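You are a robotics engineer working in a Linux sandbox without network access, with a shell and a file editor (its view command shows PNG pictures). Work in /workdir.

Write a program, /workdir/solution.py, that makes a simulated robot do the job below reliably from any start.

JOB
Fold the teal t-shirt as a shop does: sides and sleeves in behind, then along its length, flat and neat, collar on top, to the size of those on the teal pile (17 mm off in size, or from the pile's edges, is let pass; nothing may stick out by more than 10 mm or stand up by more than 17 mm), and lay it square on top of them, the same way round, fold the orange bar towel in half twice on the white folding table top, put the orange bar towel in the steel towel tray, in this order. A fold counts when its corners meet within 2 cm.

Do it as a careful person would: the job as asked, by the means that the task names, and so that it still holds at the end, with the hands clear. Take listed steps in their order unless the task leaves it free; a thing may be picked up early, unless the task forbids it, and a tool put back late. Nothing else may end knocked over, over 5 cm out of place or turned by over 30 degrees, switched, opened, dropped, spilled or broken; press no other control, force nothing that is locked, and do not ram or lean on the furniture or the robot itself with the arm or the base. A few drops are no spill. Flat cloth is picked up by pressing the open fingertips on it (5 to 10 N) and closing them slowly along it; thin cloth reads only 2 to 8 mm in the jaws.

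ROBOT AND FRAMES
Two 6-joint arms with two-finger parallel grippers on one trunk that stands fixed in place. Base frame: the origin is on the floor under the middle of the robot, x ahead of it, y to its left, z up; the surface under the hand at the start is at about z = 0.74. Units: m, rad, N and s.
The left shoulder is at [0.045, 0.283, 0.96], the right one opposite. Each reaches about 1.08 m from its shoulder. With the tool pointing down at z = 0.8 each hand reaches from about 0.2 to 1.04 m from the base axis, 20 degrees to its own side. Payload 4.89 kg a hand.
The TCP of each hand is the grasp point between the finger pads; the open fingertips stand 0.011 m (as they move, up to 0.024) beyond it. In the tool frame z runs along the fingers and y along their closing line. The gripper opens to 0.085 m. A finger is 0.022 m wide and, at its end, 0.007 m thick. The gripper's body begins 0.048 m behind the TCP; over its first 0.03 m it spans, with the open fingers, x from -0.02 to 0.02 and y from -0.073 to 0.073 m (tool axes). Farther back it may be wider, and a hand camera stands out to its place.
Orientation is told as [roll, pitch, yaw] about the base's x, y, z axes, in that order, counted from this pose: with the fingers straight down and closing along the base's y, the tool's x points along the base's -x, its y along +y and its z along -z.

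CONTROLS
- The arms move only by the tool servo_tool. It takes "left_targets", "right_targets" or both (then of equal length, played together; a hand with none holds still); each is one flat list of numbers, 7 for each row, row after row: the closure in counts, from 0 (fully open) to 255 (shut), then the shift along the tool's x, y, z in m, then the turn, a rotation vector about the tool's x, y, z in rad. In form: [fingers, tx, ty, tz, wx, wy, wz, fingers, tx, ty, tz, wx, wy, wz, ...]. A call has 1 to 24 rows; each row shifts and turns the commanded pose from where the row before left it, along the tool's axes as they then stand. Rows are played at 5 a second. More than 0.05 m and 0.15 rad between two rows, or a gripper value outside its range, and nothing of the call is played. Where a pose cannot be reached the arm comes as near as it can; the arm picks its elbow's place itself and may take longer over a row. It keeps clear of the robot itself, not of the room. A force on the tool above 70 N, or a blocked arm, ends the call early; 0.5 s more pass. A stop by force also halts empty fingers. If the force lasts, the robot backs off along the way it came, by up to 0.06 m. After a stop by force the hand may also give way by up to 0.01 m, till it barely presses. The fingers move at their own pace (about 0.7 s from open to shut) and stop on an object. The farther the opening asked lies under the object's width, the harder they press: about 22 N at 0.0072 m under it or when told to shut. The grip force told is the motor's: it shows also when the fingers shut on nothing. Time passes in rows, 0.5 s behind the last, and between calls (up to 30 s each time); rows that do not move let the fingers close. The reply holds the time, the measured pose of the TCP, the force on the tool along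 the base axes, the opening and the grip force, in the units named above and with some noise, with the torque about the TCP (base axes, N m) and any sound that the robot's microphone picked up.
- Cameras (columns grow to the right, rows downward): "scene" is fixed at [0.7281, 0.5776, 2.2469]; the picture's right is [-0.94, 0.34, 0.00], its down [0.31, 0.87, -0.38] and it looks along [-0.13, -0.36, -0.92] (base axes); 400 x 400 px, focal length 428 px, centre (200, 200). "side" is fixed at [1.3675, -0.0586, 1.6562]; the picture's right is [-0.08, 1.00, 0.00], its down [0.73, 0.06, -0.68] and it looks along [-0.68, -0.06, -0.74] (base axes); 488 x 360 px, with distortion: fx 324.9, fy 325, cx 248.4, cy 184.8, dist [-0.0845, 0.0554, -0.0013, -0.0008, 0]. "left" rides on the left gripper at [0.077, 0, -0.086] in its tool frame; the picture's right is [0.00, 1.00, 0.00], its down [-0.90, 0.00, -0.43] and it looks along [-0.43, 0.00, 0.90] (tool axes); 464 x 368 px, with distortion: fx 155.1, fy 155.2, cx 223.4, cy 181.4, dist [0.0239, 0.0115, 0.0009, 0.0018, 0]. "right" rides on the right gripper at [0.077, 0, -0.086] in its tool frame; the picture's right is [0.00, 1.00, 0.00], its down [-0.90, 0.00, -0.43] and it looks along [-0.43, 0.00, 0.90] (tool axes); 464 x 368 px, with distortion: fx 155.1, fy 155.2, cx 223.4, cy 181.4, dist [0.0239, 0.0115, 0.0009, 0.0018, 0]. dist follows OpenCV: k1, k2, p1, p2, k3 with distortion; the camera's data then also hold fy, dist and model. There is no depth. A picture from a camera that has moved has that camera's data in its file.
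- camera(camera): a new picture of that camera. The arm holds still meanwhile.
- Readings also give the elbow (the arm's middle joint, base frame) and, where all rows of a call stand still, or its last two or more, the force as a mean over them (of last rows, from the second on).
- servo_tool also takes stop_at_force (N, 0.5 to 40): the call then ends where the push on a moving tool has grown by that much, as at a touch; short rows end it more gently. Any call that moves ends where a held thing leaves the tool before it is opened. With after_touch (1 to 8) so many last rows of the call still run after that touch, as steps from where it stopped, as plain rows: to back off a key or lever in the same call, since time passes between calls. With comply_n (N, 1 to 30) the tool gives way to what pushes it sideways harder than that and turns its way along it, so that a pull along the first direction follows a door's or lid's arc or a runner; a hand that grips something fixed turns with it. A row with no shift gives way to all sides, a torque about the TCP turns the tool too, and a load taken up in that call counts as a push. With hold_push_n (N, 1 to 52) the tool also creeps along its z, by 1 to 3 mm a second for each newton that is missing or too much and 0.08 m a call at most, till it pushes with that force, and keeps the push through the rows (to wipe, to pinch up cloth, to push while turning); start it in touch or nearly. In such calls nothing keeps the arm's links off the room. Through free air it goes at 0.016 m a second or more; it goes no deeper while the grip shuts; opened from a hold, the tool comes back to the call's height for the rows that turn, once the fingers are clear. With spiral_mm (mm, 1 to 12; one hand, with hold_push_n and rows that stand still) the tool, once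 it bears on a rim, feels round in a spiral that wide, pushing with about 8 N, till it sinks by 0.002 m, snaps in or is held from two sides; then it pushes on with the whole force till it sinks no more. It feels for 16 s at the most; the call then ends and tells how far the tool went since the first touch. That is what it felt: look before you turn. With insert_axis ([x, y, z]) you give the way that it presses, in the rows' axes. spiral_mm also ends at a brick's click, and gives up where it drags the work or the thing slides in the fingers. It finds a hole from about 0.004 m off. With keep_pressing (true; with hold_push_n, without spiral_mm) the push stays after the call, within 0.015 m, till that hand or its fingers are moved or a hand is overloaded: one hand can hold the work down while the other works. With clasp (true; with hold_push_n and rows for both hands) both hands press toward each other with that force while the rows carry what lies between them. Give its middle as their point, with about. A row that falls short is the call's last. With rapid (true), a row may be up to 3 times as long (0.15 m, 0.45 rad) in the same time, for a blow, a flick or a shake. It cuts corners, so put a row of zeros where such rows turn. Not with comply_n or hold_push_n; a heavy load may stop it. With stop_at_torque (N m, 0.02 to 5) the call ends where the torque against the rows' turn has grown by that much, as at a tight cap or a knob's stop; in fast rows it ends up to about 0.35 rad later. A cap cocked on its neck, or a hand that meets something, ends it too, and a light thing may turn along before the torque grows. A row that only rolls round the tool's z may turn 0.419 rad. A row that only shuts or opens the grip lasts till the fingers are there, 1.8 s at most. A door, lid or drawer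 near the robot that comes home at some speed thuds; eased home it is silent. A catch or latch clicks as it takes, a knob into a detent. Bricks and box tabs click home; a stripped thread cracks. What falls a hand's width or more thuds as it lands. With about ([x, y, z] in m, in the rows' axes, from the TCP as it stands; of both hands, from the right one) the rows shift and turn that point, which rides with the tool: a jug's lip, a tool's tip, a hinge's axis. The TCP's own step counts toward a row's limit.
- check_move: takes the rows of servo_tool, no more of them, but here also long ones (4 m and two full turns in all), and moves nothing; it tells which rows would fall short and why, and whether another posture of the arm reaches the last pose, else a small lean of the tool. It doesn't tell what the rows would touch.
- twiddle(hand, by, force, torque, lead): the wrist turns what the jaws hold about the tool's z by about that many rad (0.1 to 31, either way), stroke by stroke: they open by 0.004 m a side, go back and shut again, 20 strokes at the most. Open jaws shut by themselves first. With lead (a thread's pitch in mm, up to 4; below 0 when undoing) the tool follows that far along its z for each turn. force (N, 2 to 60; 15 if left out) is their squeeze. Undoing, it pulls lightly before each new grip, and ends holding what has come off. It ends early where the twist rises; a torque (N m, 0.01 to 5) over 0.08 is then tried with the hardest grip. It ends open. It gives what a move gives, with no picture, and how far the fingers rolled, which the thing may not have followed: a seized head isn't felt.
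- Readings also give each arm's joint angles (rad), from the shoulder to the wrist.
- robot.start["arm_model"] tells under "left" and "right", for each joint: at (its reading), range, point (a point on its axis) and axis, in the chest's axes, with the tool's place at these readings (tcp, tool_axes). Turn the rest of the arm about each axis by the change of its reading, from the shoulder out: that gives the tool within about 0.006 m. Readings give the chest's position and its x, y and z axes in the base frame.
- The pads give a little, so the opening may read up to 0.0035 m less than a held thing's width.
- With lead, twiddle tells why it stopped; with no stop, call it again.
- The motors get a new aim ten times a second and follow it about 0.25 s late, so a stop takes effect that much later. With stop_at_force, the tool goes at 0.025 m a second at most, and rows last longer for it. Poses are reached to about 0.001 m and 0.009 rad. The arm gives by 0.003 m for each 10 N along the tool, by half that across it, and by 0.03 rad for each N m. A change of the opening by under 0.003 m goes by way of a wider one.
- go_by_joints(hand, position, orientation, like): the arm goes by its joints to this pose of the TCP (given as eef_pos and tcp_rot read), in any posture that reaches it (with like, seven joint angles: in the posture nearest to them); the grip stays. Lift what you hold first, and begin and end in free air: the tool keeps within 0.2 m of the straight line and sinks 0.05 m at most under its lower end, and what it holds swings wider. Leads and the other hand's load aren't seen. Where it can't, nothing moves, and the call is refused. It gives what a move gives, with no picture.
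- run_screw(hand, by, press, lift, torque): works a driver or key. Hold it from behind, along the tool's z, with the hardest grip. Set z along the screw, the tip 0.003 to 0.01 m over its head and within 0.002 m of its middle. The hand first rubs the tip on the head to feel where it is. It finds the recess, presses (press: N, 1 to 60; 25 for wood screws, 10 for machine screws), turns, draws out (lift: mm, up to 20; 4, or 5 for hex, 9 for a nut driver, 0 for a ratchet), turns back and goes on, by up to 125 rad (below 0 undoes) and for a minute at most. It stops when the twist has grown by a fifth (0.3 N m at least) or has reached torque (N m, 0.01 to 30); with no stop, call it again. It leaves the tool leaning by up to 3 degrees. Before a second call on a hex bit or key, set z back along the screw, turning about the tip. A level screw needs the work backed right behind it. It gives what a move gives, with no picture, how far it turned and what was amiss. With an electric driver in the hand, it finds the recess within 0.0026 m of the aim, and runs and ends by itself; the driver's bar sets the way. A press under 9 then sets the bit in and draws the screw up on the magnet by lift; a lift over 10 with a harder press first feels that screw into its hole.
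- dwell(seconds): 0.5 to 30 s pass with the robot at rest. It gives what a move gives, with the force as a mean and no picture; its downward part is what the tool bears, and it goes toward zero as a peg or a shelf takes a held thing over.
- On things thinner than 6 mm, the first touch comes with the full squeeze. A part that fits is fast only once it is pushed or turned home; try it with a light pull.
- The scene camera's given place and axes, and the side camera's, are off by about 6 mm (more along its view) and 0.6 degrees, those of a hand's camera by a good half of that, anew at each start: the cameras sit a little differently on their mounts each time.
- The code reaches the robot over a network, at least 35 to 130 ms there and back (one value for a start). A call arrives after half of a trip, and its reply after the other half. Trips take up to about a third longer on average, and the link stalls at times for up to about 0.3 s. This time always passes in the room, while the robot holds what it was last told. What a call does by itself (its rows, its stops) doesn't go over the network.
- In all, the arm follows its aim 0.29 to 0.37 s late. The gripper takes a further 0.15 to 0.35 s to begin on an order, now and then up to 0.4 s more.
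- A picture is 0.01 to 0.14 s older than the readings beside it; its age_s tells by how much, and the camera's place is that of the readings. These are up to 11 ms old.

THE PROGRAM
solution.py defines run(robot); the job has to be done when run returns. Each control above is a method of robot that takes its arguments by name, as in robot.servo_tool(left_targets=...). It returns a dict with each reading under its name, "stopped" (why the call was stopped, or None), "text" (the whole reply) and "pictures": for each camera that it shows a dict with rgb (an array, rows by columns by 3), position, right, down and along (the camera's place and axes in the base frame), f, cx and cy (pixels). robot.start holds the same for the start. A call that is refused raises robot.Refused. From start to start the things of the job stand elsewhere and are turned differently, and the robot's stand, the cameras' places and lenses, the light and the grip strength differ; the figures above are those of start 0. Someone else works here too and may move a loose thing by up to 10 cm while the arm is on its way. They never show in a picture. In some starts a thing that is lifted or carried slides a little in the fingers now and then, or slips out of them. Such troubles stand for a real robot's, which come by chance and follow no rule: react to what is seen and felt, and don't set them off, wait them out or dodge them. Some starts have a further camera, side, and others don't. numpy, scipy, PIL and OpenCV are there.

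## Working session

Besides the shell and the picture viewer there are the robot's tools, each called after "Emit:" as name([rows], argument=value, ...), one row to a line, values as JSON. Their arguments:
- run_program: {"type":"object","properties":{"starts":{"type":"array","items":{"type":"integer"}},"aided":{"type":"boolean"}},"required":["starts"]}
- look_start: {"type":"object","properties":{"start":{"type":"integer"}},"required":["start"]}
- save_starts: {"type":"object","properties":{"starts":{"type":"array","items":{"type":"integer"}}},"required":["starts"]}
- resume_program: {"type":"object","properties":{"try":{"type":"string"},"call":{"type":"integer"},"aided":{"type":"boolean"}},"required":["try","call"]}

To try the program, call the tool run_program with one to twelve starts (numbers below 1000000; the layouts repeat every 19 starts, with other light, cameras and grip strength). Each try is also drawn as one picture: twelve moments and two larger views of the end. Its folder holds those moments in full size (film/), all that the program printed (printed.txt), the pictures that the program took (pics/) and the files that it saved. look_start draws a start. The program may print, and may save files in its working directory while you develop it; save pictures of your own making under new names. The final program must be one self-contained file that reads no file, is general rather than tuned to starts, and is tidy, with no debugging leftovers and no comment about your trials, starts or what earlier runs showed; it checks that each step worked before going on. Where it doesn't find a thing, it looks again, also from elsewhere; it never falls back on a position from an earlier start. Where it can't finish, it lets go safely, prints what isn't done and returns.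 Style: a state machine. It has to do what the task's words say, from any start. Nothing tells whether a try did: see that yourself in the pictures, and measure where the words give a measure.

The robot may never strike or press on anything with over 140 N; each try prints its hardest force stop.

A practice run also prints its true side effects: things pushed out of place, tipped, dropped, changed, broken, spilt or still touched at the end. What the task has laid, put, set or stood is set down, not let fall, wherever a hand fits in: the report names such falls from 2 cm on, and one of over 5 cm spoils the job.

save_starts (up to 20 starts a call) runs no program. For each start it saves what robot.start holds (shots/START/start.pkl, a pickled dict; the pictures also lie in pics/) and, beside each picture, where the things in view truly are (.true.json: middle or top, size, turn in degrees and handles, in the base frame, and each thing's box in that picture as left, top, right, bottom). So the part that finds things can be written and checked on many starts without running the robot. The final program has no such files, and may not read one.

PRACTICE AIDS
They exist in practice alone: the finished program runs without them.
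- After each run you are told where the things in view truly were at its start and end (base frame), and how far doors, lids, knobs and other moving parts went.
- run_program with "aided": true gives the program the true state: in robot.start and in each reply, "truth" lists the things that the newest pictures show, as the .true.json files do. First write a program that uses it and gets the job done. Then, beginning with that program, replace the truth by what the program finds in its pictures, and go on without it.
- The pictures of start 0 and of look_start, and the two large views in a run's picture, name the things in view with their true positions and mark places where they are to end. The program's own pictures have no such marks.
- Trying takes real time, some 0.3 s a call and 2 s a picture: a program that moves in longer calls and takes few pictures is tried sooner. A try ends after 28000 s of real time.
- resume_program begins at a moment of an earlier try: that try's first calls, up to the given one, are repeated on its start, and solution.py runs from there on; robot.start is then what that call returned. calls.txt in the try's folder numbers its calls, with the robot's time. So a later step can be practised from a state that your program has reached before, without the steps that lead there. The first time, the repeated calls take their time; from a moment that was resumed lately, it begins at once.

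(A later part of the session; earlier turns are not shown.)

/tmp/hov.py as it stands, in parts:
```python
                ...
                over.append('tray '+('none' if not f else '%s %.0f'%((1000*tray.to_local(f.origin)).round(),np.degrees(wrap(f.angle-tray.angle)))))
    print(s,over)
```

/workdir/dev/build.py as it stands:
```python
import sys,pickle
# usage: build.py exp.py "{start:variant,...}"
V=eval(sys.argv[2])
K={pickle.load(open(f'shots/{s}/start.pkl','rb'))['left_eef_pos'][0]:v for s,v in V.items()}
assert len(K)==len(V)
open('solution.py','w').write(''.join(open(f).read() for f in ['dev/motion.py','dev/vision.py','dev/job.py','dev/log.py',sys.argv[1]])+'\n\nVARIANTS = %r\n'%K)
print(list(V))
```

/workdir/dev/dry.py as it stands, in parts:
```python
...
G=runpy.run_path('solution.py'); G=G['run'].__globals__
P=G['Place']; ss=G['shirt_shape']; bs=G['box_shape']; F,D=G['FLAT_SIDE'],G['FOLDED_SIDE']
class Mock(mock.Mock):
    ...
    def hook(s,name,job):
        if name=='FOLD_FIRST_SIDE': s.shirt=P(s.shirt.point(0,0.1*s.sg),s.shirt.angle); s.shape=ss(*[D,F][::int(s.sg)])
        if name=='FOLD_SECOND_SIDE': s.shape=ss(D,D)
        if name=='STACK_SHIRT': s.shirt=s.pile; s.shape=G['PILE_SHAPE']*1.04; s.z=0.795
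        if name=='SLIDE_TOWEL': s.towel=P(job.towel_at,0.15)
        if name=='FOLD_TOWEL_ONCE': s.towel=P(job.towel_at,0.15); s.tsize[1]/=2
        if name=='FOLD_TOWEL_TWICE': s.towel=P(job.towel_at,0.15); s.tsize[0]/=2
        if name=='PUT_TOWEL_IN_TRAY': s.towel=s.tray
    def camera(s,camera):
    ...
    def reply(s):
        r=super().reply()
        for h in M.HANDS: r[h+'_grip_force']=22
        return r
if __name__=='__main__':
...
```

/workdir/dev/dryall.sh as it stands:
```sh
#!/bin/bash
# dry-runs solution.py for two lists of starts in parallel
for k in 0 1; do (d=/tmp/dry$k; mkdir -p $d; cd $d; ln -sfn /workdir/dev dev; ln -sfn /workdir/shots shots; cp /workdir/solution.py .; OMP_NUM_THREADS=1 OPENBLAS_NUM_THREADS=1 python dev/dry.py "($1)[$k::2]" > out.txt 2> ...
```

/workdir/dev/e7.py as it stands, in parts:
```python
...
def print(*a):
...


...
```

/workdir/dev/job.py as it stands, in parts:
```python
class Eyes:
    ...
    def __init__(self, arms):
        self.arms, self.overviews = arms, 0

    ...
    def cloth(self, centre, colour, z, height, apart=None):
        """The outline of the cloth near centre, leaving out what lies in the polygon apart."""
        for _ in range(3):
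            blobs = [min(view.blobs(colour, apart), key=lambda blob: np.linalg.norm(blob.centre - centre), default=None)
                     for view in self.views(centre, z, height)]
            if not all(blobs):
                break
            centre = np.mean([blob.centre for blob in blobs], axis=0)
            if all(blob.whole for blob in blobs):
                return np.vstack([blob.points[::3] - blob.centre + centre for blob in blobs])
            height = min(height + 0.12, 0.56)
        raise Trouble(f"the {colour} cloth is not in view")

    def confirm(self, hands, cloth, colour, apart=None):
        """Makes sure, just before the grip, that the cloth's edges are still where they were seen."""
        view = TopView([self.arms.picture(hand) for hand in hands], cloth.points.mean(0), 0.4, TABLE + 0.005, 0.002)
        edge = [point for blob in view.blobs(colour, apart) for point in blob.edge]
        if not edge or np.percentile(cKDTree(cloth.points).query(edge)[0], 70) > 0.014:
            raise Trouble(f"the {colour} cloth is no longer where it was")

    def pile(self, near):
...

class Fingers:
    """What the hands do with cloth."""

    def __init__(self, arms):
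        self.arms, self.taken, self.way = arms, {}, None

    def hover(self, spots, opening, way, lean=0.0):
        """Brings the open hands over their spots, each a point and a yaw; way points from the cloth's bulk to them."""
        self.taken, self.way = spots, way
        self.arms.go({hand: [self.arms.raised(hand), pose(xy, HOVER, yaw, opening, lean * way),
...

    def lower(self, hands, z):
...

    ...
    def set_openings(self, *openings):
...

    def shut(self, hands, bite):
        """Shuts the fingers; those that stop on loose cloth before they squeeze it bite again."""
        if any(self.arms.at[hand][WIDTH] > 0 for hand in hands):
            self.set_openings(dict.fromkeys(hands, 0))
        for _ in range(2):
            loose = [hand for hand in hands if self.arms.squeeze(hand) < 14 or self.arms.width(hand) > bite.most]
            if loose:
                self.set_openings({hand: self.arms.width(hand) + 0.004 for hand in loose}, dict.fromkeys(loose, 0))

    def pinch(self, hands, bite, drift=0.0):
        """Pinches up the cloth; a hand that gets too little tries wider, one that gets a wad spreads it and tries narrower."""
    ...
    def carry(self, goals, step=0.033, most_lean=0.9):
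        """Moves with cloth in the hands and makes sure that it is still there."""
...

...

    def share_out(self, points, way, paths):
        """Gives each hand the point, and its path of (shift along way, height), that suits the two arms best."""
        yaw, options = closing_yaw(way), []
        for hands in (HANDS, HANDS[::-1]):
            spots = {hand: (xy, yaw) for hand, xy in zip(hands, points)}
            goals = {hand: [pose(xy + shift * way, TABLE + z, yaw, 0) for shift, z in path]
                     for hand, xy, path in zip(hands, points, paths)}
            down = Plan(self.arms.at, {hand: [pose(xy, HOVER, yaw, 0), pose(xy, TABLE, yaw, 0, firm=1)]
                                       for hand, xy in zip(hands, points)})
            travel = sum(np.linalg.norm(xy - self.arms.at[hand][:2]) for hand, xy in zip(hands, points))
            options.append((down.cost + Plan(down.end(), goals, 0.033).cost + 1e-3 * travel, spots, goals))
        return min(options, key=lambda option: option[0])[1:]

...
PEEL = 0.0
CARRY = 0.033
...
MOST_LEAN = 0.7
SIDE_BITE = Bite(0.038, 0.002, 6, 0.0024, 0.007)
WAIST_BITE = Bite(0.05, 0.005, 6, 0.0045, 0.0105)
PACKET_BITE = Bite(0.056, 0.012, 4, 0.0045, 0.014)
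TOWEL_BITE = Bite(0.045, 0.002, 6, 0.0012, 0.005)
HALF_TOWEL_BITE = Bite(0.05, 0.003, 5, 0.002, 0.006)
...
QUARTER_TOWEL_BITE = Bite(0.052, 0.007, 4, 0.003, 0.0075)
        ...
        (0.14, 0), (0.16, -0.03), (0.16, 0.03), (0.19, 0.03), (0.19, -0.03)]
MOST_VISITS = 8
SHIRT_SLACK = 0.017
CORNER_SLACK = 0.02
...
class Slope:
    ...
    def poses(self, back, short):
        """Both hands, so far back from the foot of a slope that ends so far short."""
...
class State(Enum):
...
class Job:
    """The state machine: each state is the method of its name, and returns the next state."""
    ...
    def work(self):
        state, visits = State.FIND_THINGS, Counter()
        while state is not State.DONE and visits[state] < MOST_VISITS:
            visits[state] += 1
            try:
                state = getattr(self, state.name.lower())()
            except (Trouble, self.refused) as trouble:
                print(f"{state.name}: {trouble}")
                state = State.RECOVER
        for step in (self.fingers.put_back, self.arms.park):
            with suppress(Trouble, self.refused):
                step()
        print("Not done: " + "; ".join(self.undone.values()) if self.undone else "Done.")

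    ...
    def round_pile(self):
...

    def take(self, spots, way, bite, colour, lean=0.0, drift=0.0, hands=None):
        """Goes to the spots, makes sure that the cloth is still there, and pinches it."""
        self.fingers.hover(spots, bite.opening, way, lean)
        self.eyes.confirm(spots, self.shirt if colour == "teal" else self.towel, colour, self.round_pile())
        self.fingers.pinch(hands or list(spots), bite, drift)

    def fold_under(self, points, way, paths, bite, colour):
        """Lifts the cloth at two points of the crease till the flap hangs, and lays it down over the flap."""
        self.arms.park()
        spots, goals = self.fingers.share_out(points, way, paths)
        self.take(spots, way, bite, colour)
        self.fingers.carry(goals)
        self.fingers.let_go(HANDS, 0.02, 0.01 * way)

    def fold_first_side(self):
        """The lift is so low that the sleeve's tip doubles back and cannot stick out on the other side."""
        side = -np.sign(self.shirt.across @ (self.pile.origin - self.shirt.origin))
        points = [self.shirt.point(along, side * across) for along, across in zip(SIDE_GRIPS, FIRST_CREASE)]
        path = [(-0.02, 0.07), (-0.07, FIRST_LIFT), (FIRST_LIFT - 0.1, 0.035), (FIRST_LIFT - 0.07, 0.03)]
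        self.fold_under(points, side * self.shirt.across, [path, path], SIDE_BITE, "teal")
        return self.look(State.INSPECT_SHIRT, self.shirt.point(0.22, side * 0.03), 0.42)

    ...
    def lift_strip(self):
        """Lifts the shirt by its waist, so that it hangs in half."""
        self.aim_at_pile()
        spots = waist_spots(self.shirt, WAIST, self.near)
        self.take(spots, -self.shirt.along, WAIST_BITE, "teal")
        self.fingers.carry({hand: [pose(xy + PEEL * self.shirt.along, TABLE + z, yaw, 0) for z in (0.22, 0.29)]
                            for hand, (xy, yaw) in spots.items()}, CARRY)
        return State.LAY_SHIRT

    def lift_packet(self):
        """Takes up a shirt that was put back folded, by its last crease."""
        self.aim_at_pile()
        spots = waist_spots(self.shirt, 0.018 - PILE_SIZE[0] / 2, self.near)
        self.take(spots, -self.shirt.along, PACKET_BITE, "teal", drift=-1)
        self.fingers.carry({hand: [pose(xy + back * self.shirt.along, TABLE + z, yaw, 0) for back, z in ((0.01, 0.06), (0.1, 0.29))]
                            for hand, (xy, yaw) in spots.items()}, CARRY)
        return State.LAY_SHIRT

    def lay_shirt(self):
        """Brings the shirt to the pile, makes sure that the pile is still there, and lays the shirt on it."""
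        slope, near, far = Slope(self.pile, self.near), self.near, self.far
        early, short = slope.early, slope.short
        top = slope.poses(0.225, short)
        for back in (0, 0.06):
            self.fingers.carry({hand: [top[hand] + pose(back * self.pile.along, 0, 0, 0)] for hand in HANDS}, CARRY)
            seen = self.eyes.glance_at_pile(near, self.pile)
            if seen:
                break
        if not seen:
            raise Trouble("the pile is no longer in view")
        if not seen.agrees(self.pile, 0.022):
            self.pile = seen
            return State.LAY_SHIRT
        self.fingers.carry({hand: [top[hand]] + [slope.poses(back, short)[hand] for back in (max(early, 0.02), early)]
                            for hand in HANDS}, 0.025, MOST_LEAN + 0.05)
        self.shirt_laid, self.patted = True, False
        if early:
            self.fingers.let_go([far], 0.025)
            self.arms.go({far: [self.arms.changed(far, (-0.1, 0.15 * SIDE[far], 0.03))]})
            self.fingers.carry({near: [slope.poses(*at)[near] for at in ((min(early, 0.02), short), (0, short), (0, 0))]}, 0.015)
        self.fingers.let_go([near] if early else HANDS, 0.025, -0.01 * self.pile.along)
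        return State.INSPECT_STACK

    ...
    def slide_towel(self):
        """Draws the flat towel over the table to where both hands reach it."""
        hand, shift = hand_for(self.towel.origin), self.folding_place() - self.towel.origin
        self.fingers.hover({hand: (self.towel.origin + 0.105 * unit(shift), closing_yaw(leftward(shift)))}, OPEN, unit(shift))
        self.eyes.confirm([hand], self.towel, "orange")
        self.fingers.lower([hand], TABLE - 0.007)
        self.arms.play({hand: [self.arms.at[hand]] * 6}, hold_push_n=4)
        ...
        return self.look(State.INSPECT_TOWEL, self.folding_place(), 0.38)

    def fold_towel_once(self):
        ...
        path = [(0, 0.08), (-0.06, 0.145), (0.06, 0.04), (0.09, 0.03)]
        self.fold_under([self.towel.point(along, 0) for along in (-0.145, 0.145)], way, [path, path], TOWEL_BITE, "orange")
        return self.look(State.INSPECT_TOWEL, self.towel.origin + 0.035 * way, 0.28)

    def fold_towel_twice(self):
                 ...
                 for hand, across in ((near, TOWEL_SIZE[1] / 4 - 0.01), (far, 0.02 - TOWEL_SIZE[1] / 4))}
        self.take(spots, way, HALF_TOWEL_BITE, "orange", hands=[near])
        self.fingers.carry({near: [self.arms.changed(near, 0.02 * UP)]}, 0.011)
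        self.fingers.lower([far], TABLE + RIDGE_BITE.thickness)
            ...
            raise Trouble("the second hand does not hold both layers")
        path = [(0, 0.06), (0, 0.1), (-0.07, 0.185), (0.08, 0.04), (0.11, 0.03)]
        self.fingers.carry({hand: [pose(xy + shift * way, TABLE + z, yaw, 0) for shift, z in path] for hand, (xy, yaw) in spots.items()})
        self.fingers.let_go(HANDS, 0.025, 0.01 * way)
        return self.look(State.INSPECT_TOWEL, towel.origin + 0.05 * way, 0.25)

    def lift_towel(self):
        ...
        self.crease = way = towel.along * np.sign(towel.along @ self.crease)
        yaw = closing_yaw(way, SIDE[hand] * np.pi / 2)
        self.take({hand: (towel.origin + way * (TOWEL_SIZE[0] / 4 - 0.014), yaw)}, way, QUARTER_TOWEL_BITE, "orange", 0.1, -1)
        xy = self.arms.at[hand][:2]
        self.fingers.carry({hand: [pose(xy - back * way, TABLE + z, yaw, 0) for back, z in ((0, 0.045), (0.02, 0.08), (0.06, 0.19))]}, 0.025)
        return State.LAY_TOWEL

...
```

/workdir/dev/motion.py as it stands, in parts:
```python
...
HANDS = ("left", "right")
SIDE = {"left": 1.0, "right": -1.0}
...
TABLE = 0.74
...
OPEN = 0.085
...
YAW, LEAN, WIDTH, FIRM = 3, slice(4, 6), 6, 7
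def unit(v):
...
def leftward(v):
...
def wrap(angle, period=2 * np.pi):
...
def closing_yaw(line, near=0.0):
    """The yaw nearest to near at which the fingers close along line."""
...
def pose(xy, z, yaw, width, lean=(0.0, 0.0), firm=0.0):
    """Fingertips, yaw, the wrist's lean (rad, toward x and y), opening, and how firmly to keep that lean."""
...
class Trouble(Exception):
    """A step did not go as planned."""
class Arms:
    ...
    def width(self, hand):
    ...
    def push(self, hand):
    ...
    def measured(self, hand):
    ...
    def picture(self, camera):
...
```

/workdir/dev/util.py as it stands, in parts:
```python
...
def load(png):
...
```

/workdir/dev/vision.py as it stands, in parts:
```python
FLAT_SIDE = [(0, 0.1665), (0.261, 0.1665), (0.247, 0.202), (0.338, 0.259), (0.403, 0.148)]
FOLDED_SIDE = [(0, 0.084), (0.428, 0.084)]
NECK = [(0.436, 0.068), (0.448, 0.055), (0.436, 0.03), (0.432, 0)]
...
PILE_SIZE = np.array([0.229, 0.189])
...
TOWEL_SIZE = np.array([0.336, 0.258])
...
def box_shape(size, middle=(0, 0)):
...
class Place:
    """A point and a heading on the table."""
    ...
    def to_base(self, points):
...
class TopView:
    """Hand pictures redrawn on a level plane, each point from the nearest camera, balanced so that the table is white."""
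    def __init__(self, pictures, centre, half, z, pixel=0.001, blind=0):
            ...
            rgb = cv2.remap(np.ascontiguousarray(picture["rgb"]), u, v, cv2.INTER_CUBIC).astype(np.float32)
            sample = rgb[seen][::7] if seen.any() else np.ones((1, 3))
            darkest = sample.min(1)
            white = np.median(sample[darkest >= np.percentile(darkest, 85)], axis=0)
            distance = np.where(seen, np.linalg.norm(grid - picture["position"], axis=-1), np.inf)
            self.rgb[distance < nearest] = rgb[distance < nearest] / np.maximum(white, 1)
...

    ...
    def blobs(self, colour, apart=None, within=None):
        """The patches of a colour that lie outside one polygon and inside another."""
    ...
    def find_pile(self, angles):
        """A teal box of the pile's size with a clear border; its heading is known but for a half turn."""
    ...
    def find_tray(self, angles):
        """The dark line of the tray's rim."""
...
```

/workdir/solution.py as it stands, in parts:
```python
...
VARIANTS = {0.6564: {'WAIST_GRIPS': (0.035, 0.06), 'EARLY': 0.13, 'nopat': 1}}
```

```bash
cd /workdir; python - <<'E'
s=open('dev/job.py').read()
def rep(a,b,n=1):
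    global s
    assert s.count(a)>=1,a
    s=s.replace(a,b)
rep("self.arms, self.overviews = arms, 0","self.arms, self.overviews, self.last_cloth = arms, 0, None")
rep('''                return np.vstack([blob.points[::3] - blob.centre + centre for blob in blobs])
''','''                points = np.vstack([blob.points[::3] - blob.centre + centre for blob in blobs])
                self.last_cloth = points, colour, apart
                return points
''')
rep('''    def confirm(self, hands, cloth, colour, apart=None):
        """Makes sure, just before the grip, that the cloth's edges are still where they were seen."""
        view = TopView([self.arms.picture(hand) for hand in hands], cloth.points.mean(0), 0.4, TABLE + 0.005, 0.002)
        edge = [point for blob in view.blobs(colour, apart) for point in blob.edge]
        if not edge or np.percentile(cKDTree(cloth.points).query(edge)[0], 70) > 0.014:
            raise Trouble(f"the {colour} cloth is no longer where it was")
''','''    def cloth_shift(self, hands):
        """How far the edges that the hands now see lie from the outline of the cloth that was looked at last."""
        points, colour, apart = self.last_cloth
        view = TopView([self.arms.picture(hand) for hand in hands], points.mean(0), 0.4, TABLE + 0.005, 0.002)
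        edge = [point for blob in view.blobs(colour, apart) for point in blob.edge]
        return np.percentile(cKDTree(points).query(edge)[0], 70) if edge else np.inf
''')
rep('''        if any(self.arms.at[hand][WIDTH] > 0 for hand in hands):
            self.set_openings(dict.fromkeys(hands, 0))
''','''        self.set_openings(dict.fromkeys(hands, 0))
''')
rep('''    def take(self, spots, way, bite, colour, lean=0.0, drift=0.0, hands=None):
        """Goes to the spots, makes sure that the cloth is still there, and pinches it."""
        self.fingers.hover(spots, bite.opening, way, lean)
        self.eyes.confirm(spots, self.shirt if colour == "teal" else self.towel, colour, self.round_pile())
        self.fingers.pinch(hands or list(spots), bite, drift)

    def fold_under(self, points, way, paths, bite, colour):''','''    def approach(self, spots, opening, way, lean=0.0):
        """Goes to the spots and makes sure that the cloth is still there."""
        self.fingers.hover(spots, opening, way, lean)
        if self.eyes.cloth_shift(spots) > 0.014:
            raise Trouble("the cloth is no longer where it was")

    def fold_under(self, points, way, path, bite):''')
rep('''        spots, goals = self.fingers.share_out(points, way, paths)
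        self.take(spots, way, bite, colour)
''','''        spots, goals = self.fingers.share_out(points, way, path)
        self.approach(spots, bite.opening, way)
        self.fingers.pinch(HANDS, bite)
''')
rep('[path, path], SIDE_BITE, "teal")','path, SIDE_BITE)')
rep('[path, path], TOWEL_BITE, "orange")','path, TOWEL_BITE)')
rep('''    def share_out(self, points, way, paths):
        """Gives each hand the point, and its path of (shift along way, height), that suits the two arms best."""''','''    def share_out(self, points, way, path):
        """Gives each hand the point that suits the two arms best, and from there the path of (shift along way, height)."""''')
rep('''            goals = {hand: [pose(xy + shift * way, TABLE + z, yaw, 0) for shift, z in path]
                     for hand, xy, path in zip(hands, points, paths)}
''','''            goals = along_path(spots, way, path)
''')
rep('''class Fingers:
''','''def along_path(spots, way, path):
    """Goals for shut hands, from their spots through a path of (shift along way, height over the table)."""
    return {hand: [pose(xy + shift * way, TABLE + z, yaw, 0) for shift, z in path] for hand, (xy, yaw) in spots.items()}


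class Fingers:
''')
rep('''        self.take(spots, -self.shirt.along, WAIST_BITE, "teal")
        self.fingers.carry({hand: [pose(xy + PEEL * self.shirt.along, TABLE + z, yaw, 0) for z in (0.22, 0.29)]
                            for hand, (xy, yaw) in spots.items()}, CARRY)
''','''        self.approach(spots, WAIST_BITE.opening, -self.shirt.along)
        self.fingers.pinch(HANDS, WAIST_BITE)
        self.fingers.carry(along_path(spots, self.shirt.along, [(PEEL, 0.22), (PEEL, 0.29)]), CARRY)
''')
rep('''        self.take(spots, -self.shirt.along, PACKET_BITE, "teal", drift=-1)
        self.fingers.carry({hand: [pose(xy + back * self.shirt.along, TABLE + z, yaw, 0) for back, z in ((0.01, 0.06), (0.1, 0.29))]
                            for hand, (xy, yaw) in spots.items()}, CARRY)
''','''        self.approach(spots, PACKET_BITE.opening, -self.shirt.along)
        self.fingers.pinch(HANDS, PACKET_BITE, drift=-1)
        self.fingers.carry(along_path(spots, self.shirt.along, [(0.02, 0.06), (0.1, 0.29)]), CARRY)
''')
rep('''        self.fingers.hover({hand: (self.towel.origin + 0.105 * unit(shift), closing_yaw(leftward(shift)))}, OPEN, unit(shift))
        self.eyes.confirm([hand], self.towel, "orange")
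''','''        self.approach({hand: (self.towel.origin + 0.105 * unit(shift), closing_yaw(leftward(shift)))}, OPEN, unit(shift))
''')
rep('''        self.take(spots, way, HALF_TOWEL_BITE, "orange", hands=[near])
''','''        self.approach(spots, HALF_TOWEL_BITE.opening, way)
        self.fingers.pinch([near], HALF_TOWEL_BITE)
''')
rep('''        path = [(0, 0.06), (0, 0.1), (-0.07, 0.185), (0.08, 0.04), (0.11, 0.03)]
        self.fingers.carry({hand: [pose(xy + shift * way, TABLE + z, yaw, 0) for shift, z in path] for hand, (xy, yaw) in spots.items()})
''','''        self.fingers.carry(along_path(spots, way, [(0, 0.06), (0, 0.1), (-0.07, 0.185), (0.08, 0.04), (0.11, 0.03)]))
''')
rep('''        yaw = closing_yaw(way, SIDE[hand] * np.pi / 2)
        self.take({hand: (towel.origin + way * (TOWEL_SIZE[0] / 4 - 0.014), yaw)}, way, QUARTER_TOWEL_BITE, "orange", 0.1, -1)
        xy = self.arms.at[hand][:2]
        self.fingers.carry({hand: [pose(xy - back * way, TABLE + z, yaw, 0) for back, z in ((0, 0.045), (0.02, 0.08), (0.06, 0.19))]}, 0.025)
''','''        spots = {hand: (towel.origin + way * (TOWEL_SIZE[0] / 4 - 0.014), closing_yaw(way, SIDE[hand] * np.pi / 2))}
        self.approach(spots, QUARTER_TOWEL_BITE.opening, way, lean=0.1)
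        self.fingers.pinch([hand], QUARTER_TOWEL_BITE, drift=-1)
        self.fingers.carry(along_path(spots, -way, [(0.018, 0.045), (0.038, 0.08), (0.078, 0.19)]), 0.025)
''')
rep('''        self.fingers.carry({hand: [top[hand]] + [slope.poses(back, short)[hand] for back in (max(early, 0.02), early)]
                            for hand in HANDS}, 0.025, MOST_LEAN + 0.05)
''','''        if back:
            self.fingers.carry({hand: [top[hand]] for hand in HANDS}, CARRY)
        self.fingers.carry({hand: [slope.poses(back, short)[hand] for back in (max(early, 0.02), early)] for hand in HANDS},
                           0.025, MOST_LEAN + 0.05)
''')
rep("visits[state] < MOST_VISITS:","visits[state] < (MOST_RECOVERIES if state is State.RECOVER else MOST_VISITS):")
rep("MOST_VISITS = 8\n","MOST_VISITS = 9\nMOST_RECOVERIES = 4\n")
open('dev/job.py','w').write(s)
s=open('dev/vision.py').read()
s=s.replace("FOLDED_SIDE = [(0, 0.084), (0.428, 0.084)]","FOLDED_SIDE = [(0, 0.085), (0.428, 0.085)]")
open('dev/vision.py','w').write(s)
E
cat > dev/log.py <<'E'


import time
T0 = time.time()
LOG = open("log.txt", "w")
V = {}
PICS = [0]


def note(*a):
    print(*a, file=LOG, flush=True)


def show(A, tag, hands=HANDS):
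    r = A.reply
    note("  ", tag, "t=%.1f real=%.0f" % (r["time"], time.time() - T0), r["stopped"] or "", *["| %s %s w%.1f f%.0f Fz%.1f" % (h[0], np.round(A.measured(h)[:6], 3).tolist(), 1000 * A.width(h), r[h + "_grip_force"], A.push(h)) for h in hands])


def truth(A, name):
    for o in A.reply.get("truth") or []:
        if o["name"] == name: note("   TRUTH", name[:6], o["centre"], o.get("corners", o.get("yaw")), o.get("top_z", ""))


def spy(cls, name, after=None, before=None):
    real = getattr(cls, name)

    def wrapped(self, *a, **k):
        if before: before(self, *a, **k)
        try:
            out = real(self, *a, **k)
        except Trouble as e:
            if cls is Job: show(self.arms, "TROUBLE %s" % e)
            raise
        if after: after(self, out, *a, **k)
        return out
    setattr(cls, name, wrapped)


def counted(self, out, camera):
    PICS[0] += 1


def play_note(self, out, paths, **k):
    if not out: show(self, "CUT")


def where(p):
    return "%s %.1f" % (p.origin.round(4), np.degrees(p.angle)) if p else None


def fit_note(f):
    note("   fit", where(f), "err %.4f %.4f" % (f.error, f.worst), "extent", f.local.min(0).round(3), f.local.max(0).round(3))


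spy(Arms, "picture", counted)
spy(Arms, "play", play_note)
spy(Fingers, "rub", lambda s, o, hands, *a, **k: show(s.arms, "gathered", hands))
spy(Fingers, "set_openings", lambda s, o, *rows: show(s.arms, "shut" if len(rows) == 1 else "rebite", rows[0]) if not any(rows[-1].values()) else None)
spy(Fingers, "carry", lambda s, o, goals, *a: show(s.arms, "carried", list(goals)))
spy(Fingers, "pat", lambda s, o, hand, *a: show(s.arms, "patted", [hand]))
spy(Eyes, "cloth", lambda s, o, centre, colour, *a: (note("   pics", PICS[0] - 2, PICS[0] - 1), truth(s.arms, "teal t-shirt" if colour == "teal" else "orange bar towel")))
spy(Eyes, "pile", lambda s, o, *a: (note("   pile", where(o)), truth(s.arms, "folded teal t-shirt")))
spy(Eyes, "tray", lambda s, o, *a: (note("   tray", where(o)), truth(s.arms, "steel towel tray")))
spy(Eyes, "cloth_shift", lambda s, o, hands: note("   shift %.4f hoverpics" % o, PICS[0] - len(hands)))
spy(Eyes, "glance_at_pile", lambda s, o, *a: note("   overpics", where(o), PICS[0] - 1))
spy(Eyes, "glance_at_tray", lambda s, o, *a: note("   traypics", where(o), PICS[0] - 1))
spy(Slope, "__init__", lambda s, o, *a: note("   slope early %.2f short %.2f" % (s.early, s.short)))
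AFTER = {"inspect_shirt": lambda s: fit_note(s.shirt), "inspect_towel": lambda s: fit_note(s.towel),
         "inspect_stack": lambda s: note("   stack", s.stack.min(0).round(3), s.stack.max(0).round(3))}
HOOK = [None]


def instrument(state):
    name = state.name.lower()

    def after(s, out):
        AFTER.get(name, lambda s: None)(s)
        if HOOK[0]: HOOK[0](state.name, s)
    spy(Job, name, after, lambda s: note(state.name, "t=%.1f" % s.arms.reply["time"]))


def run(robot):
    V.update(VARIANTS.get(robot.start["left_eef_pos"][0]) or {}); note(V)
    globals().update({k: v for k, v in V.items() if k.isupper()})
    HOOK[0] = robot.hook if type(robot).__name__ == "Mock" else None
    if not globals().get("READY"):
        globals()["READY"] = True
        prepare()
        for state in State:
            if state is not State.DONE: instrument(state)
    job = Job(robot)
    job.work()
    note("END", job.undone, "t=%.1f real=%.0f" % (job.arms.reply["time"], time.time() - T0))
E
cat > dev/x3.py <<'E'


def prepare():
    pass
E
python - <<'E'
s=open('/workdir/dev/dry.py').read()
s=s.replace("0.1*s.sg","0.03*s.sg").replace("if name=='STACK_SHIRT'","if name=='LIFT_STRIP': s.shirt=P((5,5),0)\n        if name=='LAY_SHIRT'").replace("job.towel_at","job.look_at").replace("if name=='PUT_TOWEL_IN_TRAY'","if name=='LIFT_TOWEL': s.towel=P((5,5),0)\n        if name=='LAY_TOWEL'")
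s=s.replace("        for h in M.HANDS: r[h+'_grip_force']=22\n","        for h in M.HANDS: r[h+'_grip_force']=22; r[h+'_grip_width']=max(0.0048,0.085*(1-s.g[h]/255))\n")
open('/workdir/dev/dry.py','w').write(s)
E
python dev/build.py dev/x3.py "{}"; time bash dev/dryall.sh "list(range(19))"
```

```text
[]
Done.
START 0 calls 108 sim 314 cpu 23
Done.
START 2 calls 109 sim 319 cpu 28
Done.
START 4 calls 105 sim 312 cpu 20
Done.
START 6 calls 108 sim 315 cpu 26
Done.
START 8 calls 111 sim 324 cpu 26
Done.
START 10 calls 105 sim 309 cpu 26
Done.
START 12 calls 109 sim 314 cpu 27
Done.
START 14 calls 110 sim 324 cpu 29
Done.
START 16 calls 108 sim 317 cpu 30
Done.
START 18 calls 109 sim 312 cpu 27
SLIDE_TOWEL: the cloth is no longer where it was
SLIDE_TOWEL: the cloth is no longer where it was
SLIDE_TOWEL: the cloth is no longer where it was
SLIDE_TOWEL: the cloth is no longer where it was
SLIDE_TOWEL: the cloth is no longer where it was
Not done: the towel is not folded twice; the towel is not in the tray
START 1 calls 91 sim 301 cpu 23
Done.
START 3 calls 111 sim 325 cpu 28
SLIDE_TOWEL: the cloth is no longer where it was
SLIDE_TOWEL: the cloth is no longer where it was
SLIDE_TOWEL: the cloth is no longer where it was
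Done.
START 5 calls 130 sim 397 cpu 31
Done.
START 7 calls 105 sim 309 cpu 25
Done.
START 9 calls 108 sim 314 cpu 28
Done.
START 11 calls 106 sim 316 cpu 28
Done.
START 13 calls 108 sim 317 cpu 30
Done.
START 15 calls 111 sim 326 cpu 29
Done.
START 17 calls 111 sim 324 cpu 29
real	4m36.675s
user	7m56.136s
sys	0m38.736s
```

```bash
cd /tmp/dry1; cat > /tmp/dbg.py <<'E'
import sys; sys.argv=['x']; sys.path.insert(0,'dev')
import dry; from dry import *
real=G['Eyes'].cloth_shift
def f(self,hands):
    o=real(self,hands)
    if o>0.014:
        points,colour,apart=self.last_cloth; p=self.arms.picture(list(hands)[0]); v=G['TopView']([p],points.mean(0),0.4,0.745,0.002)
        im=(v.rgb.clip(0,1)*255).astype(np.uint8)[:368]; cv2.imwrite('/workdir/dev/o.png',np.hstack([p['rgb'],im])[...,::-1]); print(o,[len(b.edge) for b in v.blobs(colour)]); raise SystemExit
    return o
G['Eyes'].cloth_shift=f
G['run'](Mock(1))
E
python /tmp/dbg.py
```

```text
inf []
```

View /workdir/dev/o.png

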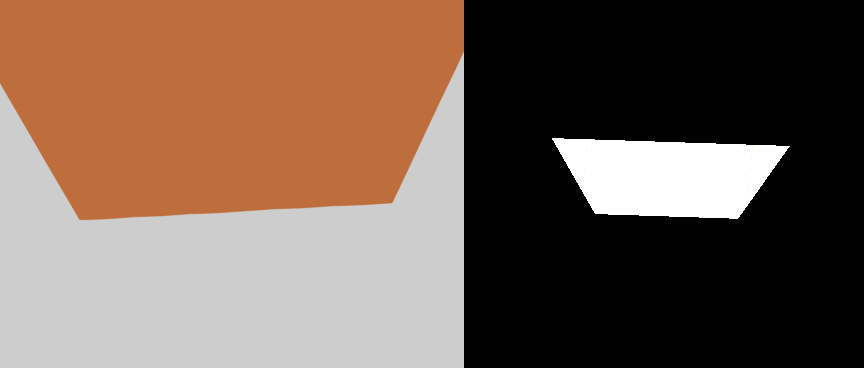

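```bash
cd /workdir; python - <<'E'
s=open('dev/vision.py').read()
a=s.index("            sample = rgb[seen][::7]"); b=s.index("            distance = np.where(seen")
s=s[:a]+'''            sample = picture["rgb"][::4, ::4].reshape(-1, 3)
            darkest = sample.min(1)
            white = np.median(sample[darkest >= np.percentile(darkest, 85)], axis=0)
'''+s[b:]
open('dev/vision.py','w').write(s)
E
cat > /tmp/ov.py <<'E'
import sys,glob,re; sys.path.insert(0,'dev')
from tmpl import load, truth
G={}; exec(''.join(open(f).read() for f in ['dev/motion.py','dev/vision.py']),G); globals().update(G)
for d in sorted(glob.glob('runs/01[01]_start*')):
    s=int(d.split('start')[1]); F=[f for f in sorted(glob.glob(d+'/pics/*.png')) if '/000_' not in f]
    T=truth(s); o=T['folded teal t-shirt']; P=Place(o['centre'][:2],np.radians(o['yaw']+90)); o=T['towel tray']; R=Place(o['top'][:2],np.radians(o['yaw']))
    v=TopView([load(f) for f in F[:4]],(0.65,0),np.array([0.47,0.82]),0.755,0.004)
    p=v.find_pile(np.radians(np.arange(-90,90,9))); t=v.find_tray(np.radians(np.arange(-90,90,4)))
    e=lambda a,b:'%.0f/%.0f'%(1000*np.linalg.norm(a.origin-b.origin),np.degrees(wrap(a.angle-b.angle,np.pi)))
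    print(d[5:],e(p,P),e(t,R),[round(b.area,3) for b in v.blobs('teal',p.to_base(box_shape(PILE_SIZE+0.035)))],[round(b.area,3) for b in v.blobs('orange')])
E
python /tmp/ov.py; sed -i "s/print(s,over)/print(s,' | '.join(out),over)/" /tmp/hov.py; python /tmp/hov.py
```

```text
010_start0 6/-2 8/0 [0.151] [0.08]
010_start10 6/3 10/2 [0.148] [0.079]
010_start13 4/0 7/2 [0.151] [0.078]
010_start14 15/-1 1/-1 [0.151] [0.08]
010_start16 9/-2 7/-1 [0.149] [0.079]
010_start18 6/-1 4/1 [0.154] [0.08]
010_start2 6/-4 10/-2 [0.151] [0.078]
010_start3 10/-1 6/0 [0.152] [0.079]
010_start5 9/-4 4/2 [0.151] [0.079]
010_start6 13/-1 4/2 [0.152] [0.08]
010_start7 9/0 4/2 [0.151] [0.079]
010_start9 13/-2 3/2 [0.151] [0.078]
011_start0 4/-2 8/0 [0.151] [0.08]
011_start1 6/1 6/-2 [0.147] [0.079]
011_start10 6/3 10/2 [0.148] [0.079]
011_start14 15/-1 1/-1 [0.151] [0.08]
011_start16 9/-2 7/-1 [0.149] [0.079]
011_start17 9/-1 4/1 [0.153] [0.079]
011_start2 6/-4 10/-2 [0.152] [0.078]
011_start3 10/-1 6/0 [0.152] [0.079]
011_start4 11/2 6/-2 [0.149] [0.079]
011_start5 5/-4 4/2 [0.151] [0.079]
011_start6 13/-1 4/2 [0.152] [0.08]
011_start7 9/0 4/2 [0.151] [0.079]
0 214 1.2 (15 22) | 231 1.7 (18 22) | 360 5.0 (6 21) ['0.0013 231', 'pile [3. 2.] -1']
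2 219 1.5 (18 22) | 234 1.8 (18 21) | 372 6.1 (4 20) | 276 0.9 (18 23) | 380 7.3 (4 17) ['0.0021 202', 'pile [11.  0.] 0', 'tray none', 'tray [2. 2.] 0']
3 221 2.3 (17 22) | 232 3.4 (15 22) | 364 3.1 (2 18) ['0.0012 254', 'pile [ 1. -0.] -1']
5 256 4.7 (14 21) | 258 3.1 (15 23) | 371 3.1 (2 18) | 305 5.2 (16 22) | 413 3.7 (4 17) ['0.0167 228', 'pile [ 6. -0.] 1', 'tray none', 'tray none']
6 236 7.3 (16 23) | 253 2.6 (16 23) | 382 5.4 (4 19) ['0.0018 220', 'pile [ 4. -7.] 0']
7 244 1.0 (16 21) | 242 2.3 (10 21) | 359 2.8 (3 18) | 279 4.5 (16 21) | 375 4.7 (5 18) ['0.0170 240', 'pile [2. 0.] -0', 'tray none', 'tray [ 5. -3.] 0']
9 227 4.0 (15 23) | 254 4.3 (15 22) | 369 1.6 (2 18) | 289 4.2 (17 21) | 390 5.6 (6 17) ['0.0017 252', 'pile [ 2. -0.] -0', 'tray none', 'tray [ 0. -4.] 3']
10 237 2.6 (11 21) | 246 2.9 (13 20) | 372 6.1 (6 22) ['0.0154 208', 'pile [ 9. -0.] 1']
13 224 3.3 (18 22) | 235 3.1 (15 22) | 355 2.3 (4 18) | 282 2.4 (17 22) | 380 5.9 (6 19) ['0.0023 331', 'pile [ 5. -1.] -1', 'tray none', 'tray [-2.  6.] -3']
14 222 3.4 (15 23) | 226 5.4 (15 22) | 368 4.6 (3 18) | 284 5.7 (16 24) | 395 2.8 (7 19) ['0.0013 245', 'pile [ 0. -3.] -1', 'tray none', 'tray [-0. -4.] 0']
16 221 6.5 (12 22) | 240 5.7 (14 22) | 366 3.9 (2 19) | 284 3.6 (18 21) | 374 7.0 (6 17) ['0.0026 287', 'pile [6. 4.] -1', 'tray none', 'tray [-6.  3.] -3']
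18 232 6.1 (15 22) | 247 2.0 (19 22) | 374 4.7 (5 19) | 298 4.3 (17 23) | 405 3.4 (3 18) ['0.0018 207', 'pile [10. -5.] 0', 'tray none', 'tray [-4.  6.] 0']
```

Emit:
save_starts(starts=[19,20,21,22,23,24,25,27,28,29,30,33,34,35,36,37,38,39,40,41])

```text
shots/19: start.pkl, pics/000_scene.true.json, pics/000_right.true.json, pics/000_left.true.json, pics/000_side.true.json
shots/20: start.pkl, pics/000_scene.true.json, pics/000_right.true.json, pics/000_left.true.json, pics/000_side.true.json
shots/21: start.pkl, pics/000_scene.true.json, pics/000_right.true.json, pics/000_left.true.json, pics/000_side.true.json
shots/22: start.pkl, pics/000_scene.true.json, pics/000_right.true.json, pics/000_left.true.json, pics/000_side.true.json
shots/23: start.pkl, pics/000_scene.true.json, pics/000_right.true.json, pics/000_left.true.json, pics/000_side.true.json
shots/24: start.pkl, pics/000_scene.true.json, pics/000_right.true.json, pics/000_left.true.json, pics/000_side.true.json
shots/25: start.pkl, pics/000_scene.true.json, pics/000_right.true.json, pics/000_left.true.json, pics/000_side.true.json
shots/27: start.pkl, pics/000_scene.true.json, pics/000_right.true.json, pics/000_left.true.json, pics/000_side.true.json
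shots/28: start.pkl, pics/000_scene.true.json, pics/000_right.true.json, pics/000_left.true.json, pics/000_side.true.json
shots/29: start.pkl, pics/000_scene.true.json, pics/000_right.true.json, pics/000_left.true.json, pics/000_side.true.json
shots/30: start.pkl, pics/000_scene.true.json, pics/000_right.true.json, pics/000_left.true.json, pics/000_side.true.json
shots/33: start.pkl, pics/000_scene.true.json, pics/000_right.true.json, pics/000_left.true.json, pics/000_side.true.json
shots/34: start.pkl, pics/000_scene.true.json, pics/000_right.true.json, pics/000_left.true.json, pics/000_side.true.json
shots/35: start.pkl, pics/000_scene.true.json, pics/000_right.true.json, pics/000_left.true.json, pics/000_side.true.json
shots/36: start.pkl, pics/000_scene.true.json, pics/000_right.true.json, pics/000_left.true.json, pics/000_side.true.json
shots/37: start.pkl, pics/000_scene.true.json, pics/000_right.true.json, pics/000_left.true.json, pics/000_side.true.json
shots/38: start.pkl, pics/000_scene.true.json, pics/000_right.true.json, pics/000_left.true.json, pics/000_side.true.json
shots/39: start.pkl, pics/000_scene.true.json, pics/000_right.true.json, pics/000_left.true.json, pics/000_side.true.json
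shots/40: start.pkl, pics/000_scene.true.json, pics/000_right.true.json, pics/000_left.true.json, pics/000_side.true.json
shots/41: start.pkl, pics/000_scene.true.json, pics/000_right.true.json, pics/000_left.true.json, pics/000_side.true.json
```

```bash
cd /workdir; python dev/build.py dev/x3.py "{**{s:{'PEEL':0.0} for s in (19,27,25,32,23,20)},**{s:{'PEEL':0.15} for s in (22,36,34,35,30,24)}}"; bash dev/dryall.sh "[20,24,35,30]"; cat /tmp/dry1/log.txt | cut -c1-150 | head -70
```

```text
[19, 27, 25, 32, 23, 20, 22, 36, 34, 35, 30, 24]
Done.
START 20 calls 106 sim 312 cpu 21
Done.
START 35 calls 108 sim 317 cpu 24
Done.
START 24 calls 106 sim 313 cpu 23
Done.
START 30 calls 106 sim 317 cpu 24
{'PEEL': 0.15}
FIND_THINGS t=0.0
INSPECT_SHIRT t=9.1
   pics 4 5
   fit [ 0.4303 -0.0701] 5.0 err 0.0009 0.0026 extent [-0.001 -0.26 ] [0.449 0.259]
FOLD_FIRST_SIDE t=17.8
   shift 0.0037 hoverpics 6
   gathered t=29.5 real=6  | l [0.807, 0.046, 0.742, 0.088, -0.0, -0.0] w16.0 f22 Fz0.0 | r [0.463, 0.017, 0.742, 0.088, -0.0, -0.0] w16.0 f22 Fz0.0
   shut t=30.2 real=6  | l [0.807, 0.046, 0.742, 0.088, -0.0, -0.0] w4.8 f22 Fz0.0 | r [0.463, 0.017, 0.742, 0.088, -0.0, -0.0] w4.8 f22 Fz0.0
   carried t=32.7 real=6  | r [0.46, 0.052, 0.77, 0.088, -0.0, -0.0] w4.8 f22 Fz0.0 | l [0.803, 0.081, 0.77, 0.088, -0.0, -0.0] w4.8 f22 Fz0.0
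INSPECT_SHIRT t=34.9
   pics 10 11
   fit [ 0.4277 -0.0402] 5.1 err 0.0010 0.0028 extent [-0.002 -0.26 ] [0.448 0.088]
FOLD_SECOND_SIDE t=53.9
   shift 0.0045 hoverpics 12
   gathered t=65.8 real=8  | l [0.475, -0.116, 0.742, 0.088, -0.0, -0.0] w16.0 f22 Fz0.0 | r [0.819, -0.085, 0.742, 0.088, -0.0, -0.0] w16.0 f22 Fz0.0
   shut t=66.5 real=8  | l [0.475, -0.116, 0.742, 0.088, -0.0, -0.0] w4.8 f22 Fz0.0 | r [0.819, -0.085, 0.742, 0.088, -0.0, -0.0] w4.8 f22 Fz0.0
   carried t=70.0 real=8  | l [0.473, -0.099, 0.77, 0.088, -0.0, -0.0] w4.8 f22 Fz0.0 | r [0.817, -0.068, 0.77, 0.088, -0.005, -0.003] w4.8 f22 Fz0.0
INSPECT_SHIRT t=72.2
   pics 14 15
   fit [ 0.428  -0.0403] 5.1 err 0.0007 0.0018 extent [ 0.    -0.086] [0.446 0.086]
LIFT_STRIP t=84.2
   pile [ 0.5689 -0.4179] -14.0
   shift 0.0014 hoverpics 18
   gathered t=104.1 real=12  | l [0.639, 0.034, 0.745, -1.482, -0.008, 0.091] w16.0 f22 Fz0.0 | r [0.648, -0.066, 0.745, 1.66, 0.008, -0.091] w16.0 f2
   shut t=104.8 real=12  | l [0.639, 0.034, 0.745, -1.482, -0.008, 0.091] w4.8 f22 Fz0.0 | r [0.648, -0.066, 0.745, 1.66, 0.008, -0.091] w4.8 f22 Fz0.
   carried t=107.5 real=12  | r [0.797, -0.053, 1.03, 1.66, 0.008, -0.091] w4.8 f22 Fz0.0 | l [0.788, 0.047, 1.03, -1.482, -0.008, 0.091] w4.8 f22 Fz0
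LAY_SHIRT t=107.5
   slope early 0.00 short 0.00
   carried t=110.8 real=12  | l [0.72, -0.399, 1.032, -1.814, -0.495, 0.625] w4.8 f22 Fz0.0 | r [0.696, -0.496, 1.032, 1.327, 0.0, -0.0] w4.8 f22 Fz0.
   overpics [ 0.5731 -0.4181] -13.5 20
   carried t=114.2 real=12  | l [0.502, -0.345, 0.817, -1.814, 0.022, 0.089] w4.8 f22 Fz0.0 | r [0.478, -0.442, 0.817, 1.327, -0.022, -0.088] w4.8 f22
INSPECT_STACK t=116.4
   pics 21 22
   stack [-0.114 -0.096] [0.111 0.095]
PAT_STACK t=127.8
   patted t=158.6 real=13  | r [0.637, -0.466, 0.819, -0.244, 0.0, 0.0] w85.0 f22 Fz0.0
INSPECT_STACK t=158.6
   pics 23 24
   stack [-0.114 -0.096] [0.111 0.095]
INSPECT_TOWEL t=167.1
   pics 25 26
   fit [0.595  0.4012] 5.8 err 0.0013 0.0026 extent [-0.17  -0.132] [0.17  0.132]
SLIDE_TOWEL t=179.2
   shift 0.0041 hoverpics 27
INSPECT_TOWEL t=191.9
   pics 28 29
   fit [0.63 0.08] 8.5 err 0.0012 0.0022 extent [-0.17  -0.131] [0.17  0.131]
FOLD_TOWEL_ONCE t=199.6
   shift 0.0030 hoverpics 30
   gathered t=211.1 real=16  | l [0.774, 0.102, 0.742, 0.149, 0.0, 0.0] w16.0 f22 Fz0.0 | r [0.487, 0.058, 0.742, 0.149, 0.0, 0.0] w16.0 f22 Fz0.0
   shut t=211.8 real=16  | l [0.774, 0.102, 0.742, 0.149, 0.0, 0.0] w4.8 f22 Fz0.0 | r [0.487, 0.058, 0.742, 0.149, 0.0, 0.0] w4.8 f22 Fz0.0
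   carried t=214.7 real=16  | r [0.5, -0.031, 0.77, 0.149, 0.0, 0.0] w4.8 f22 Fz0.0 | l [0.787, 0.013, 0.77, 0.149, 0.0, 0.0] w4.8 f22 Fz0.0
INSPECT_TOWEL t=216.9
   pics 32 33
   fit [0.6352 0.0454] 8.6 err 0.0008 0.0017 extent [-0.17  -0.066] [0.169 0.066]
FOLD_TOWEL_TWICE t=228.3
   shift 0.0014 hoverpics 34
   gathered t=239.8 real=18  | r [0.644, -0.009, 0.743, 1.72, 0.014, -0.093] w16.0 f22 Fz0.0
   shut t=240.5 real=18  | r [0.644, -0.009, 0.743, 1.72, 0.014, -0.093] w4.8 f22 Fz0.0
   carried t=241.4 real=18  | r [0.644, -0.009, 0.763, 1.72, 0.014, -0.094] w4.8 f22 Fz0.0
   shut t=243.0 real=18  | l [0.629, 0.089, 0.752, -1.422, -0.014, 0.093] w4.8 f22 Fz0.0
   carried t=246.7 real=18  | r [0.534, -0.025, 0.77, 1.72, 0.014, -0.095] w4.8 f22 Fz0.0 | l [0.52, 0.073, 0.77, -1.422, -0.014, 0.095] w4.8 f22 Fz0.
INSPECT_TOWEL t=248.9
   pics 36 37
   fit [0.5857 0.038 ] 8.5 err 0.0007 0.0015 extent [-0.085 -0.066] [0.085 0.066]
LIFT_TOWEL t=259.1
   tray [ 0.915 -0.502] -9.0
   shift 0.0020 hoverpics 40
   gathered t=281.6 real=21  | r [0.535, 0.03, 0.747, -1.423, -0.099, -0.015] w16.0 f22 Fz0.0
```

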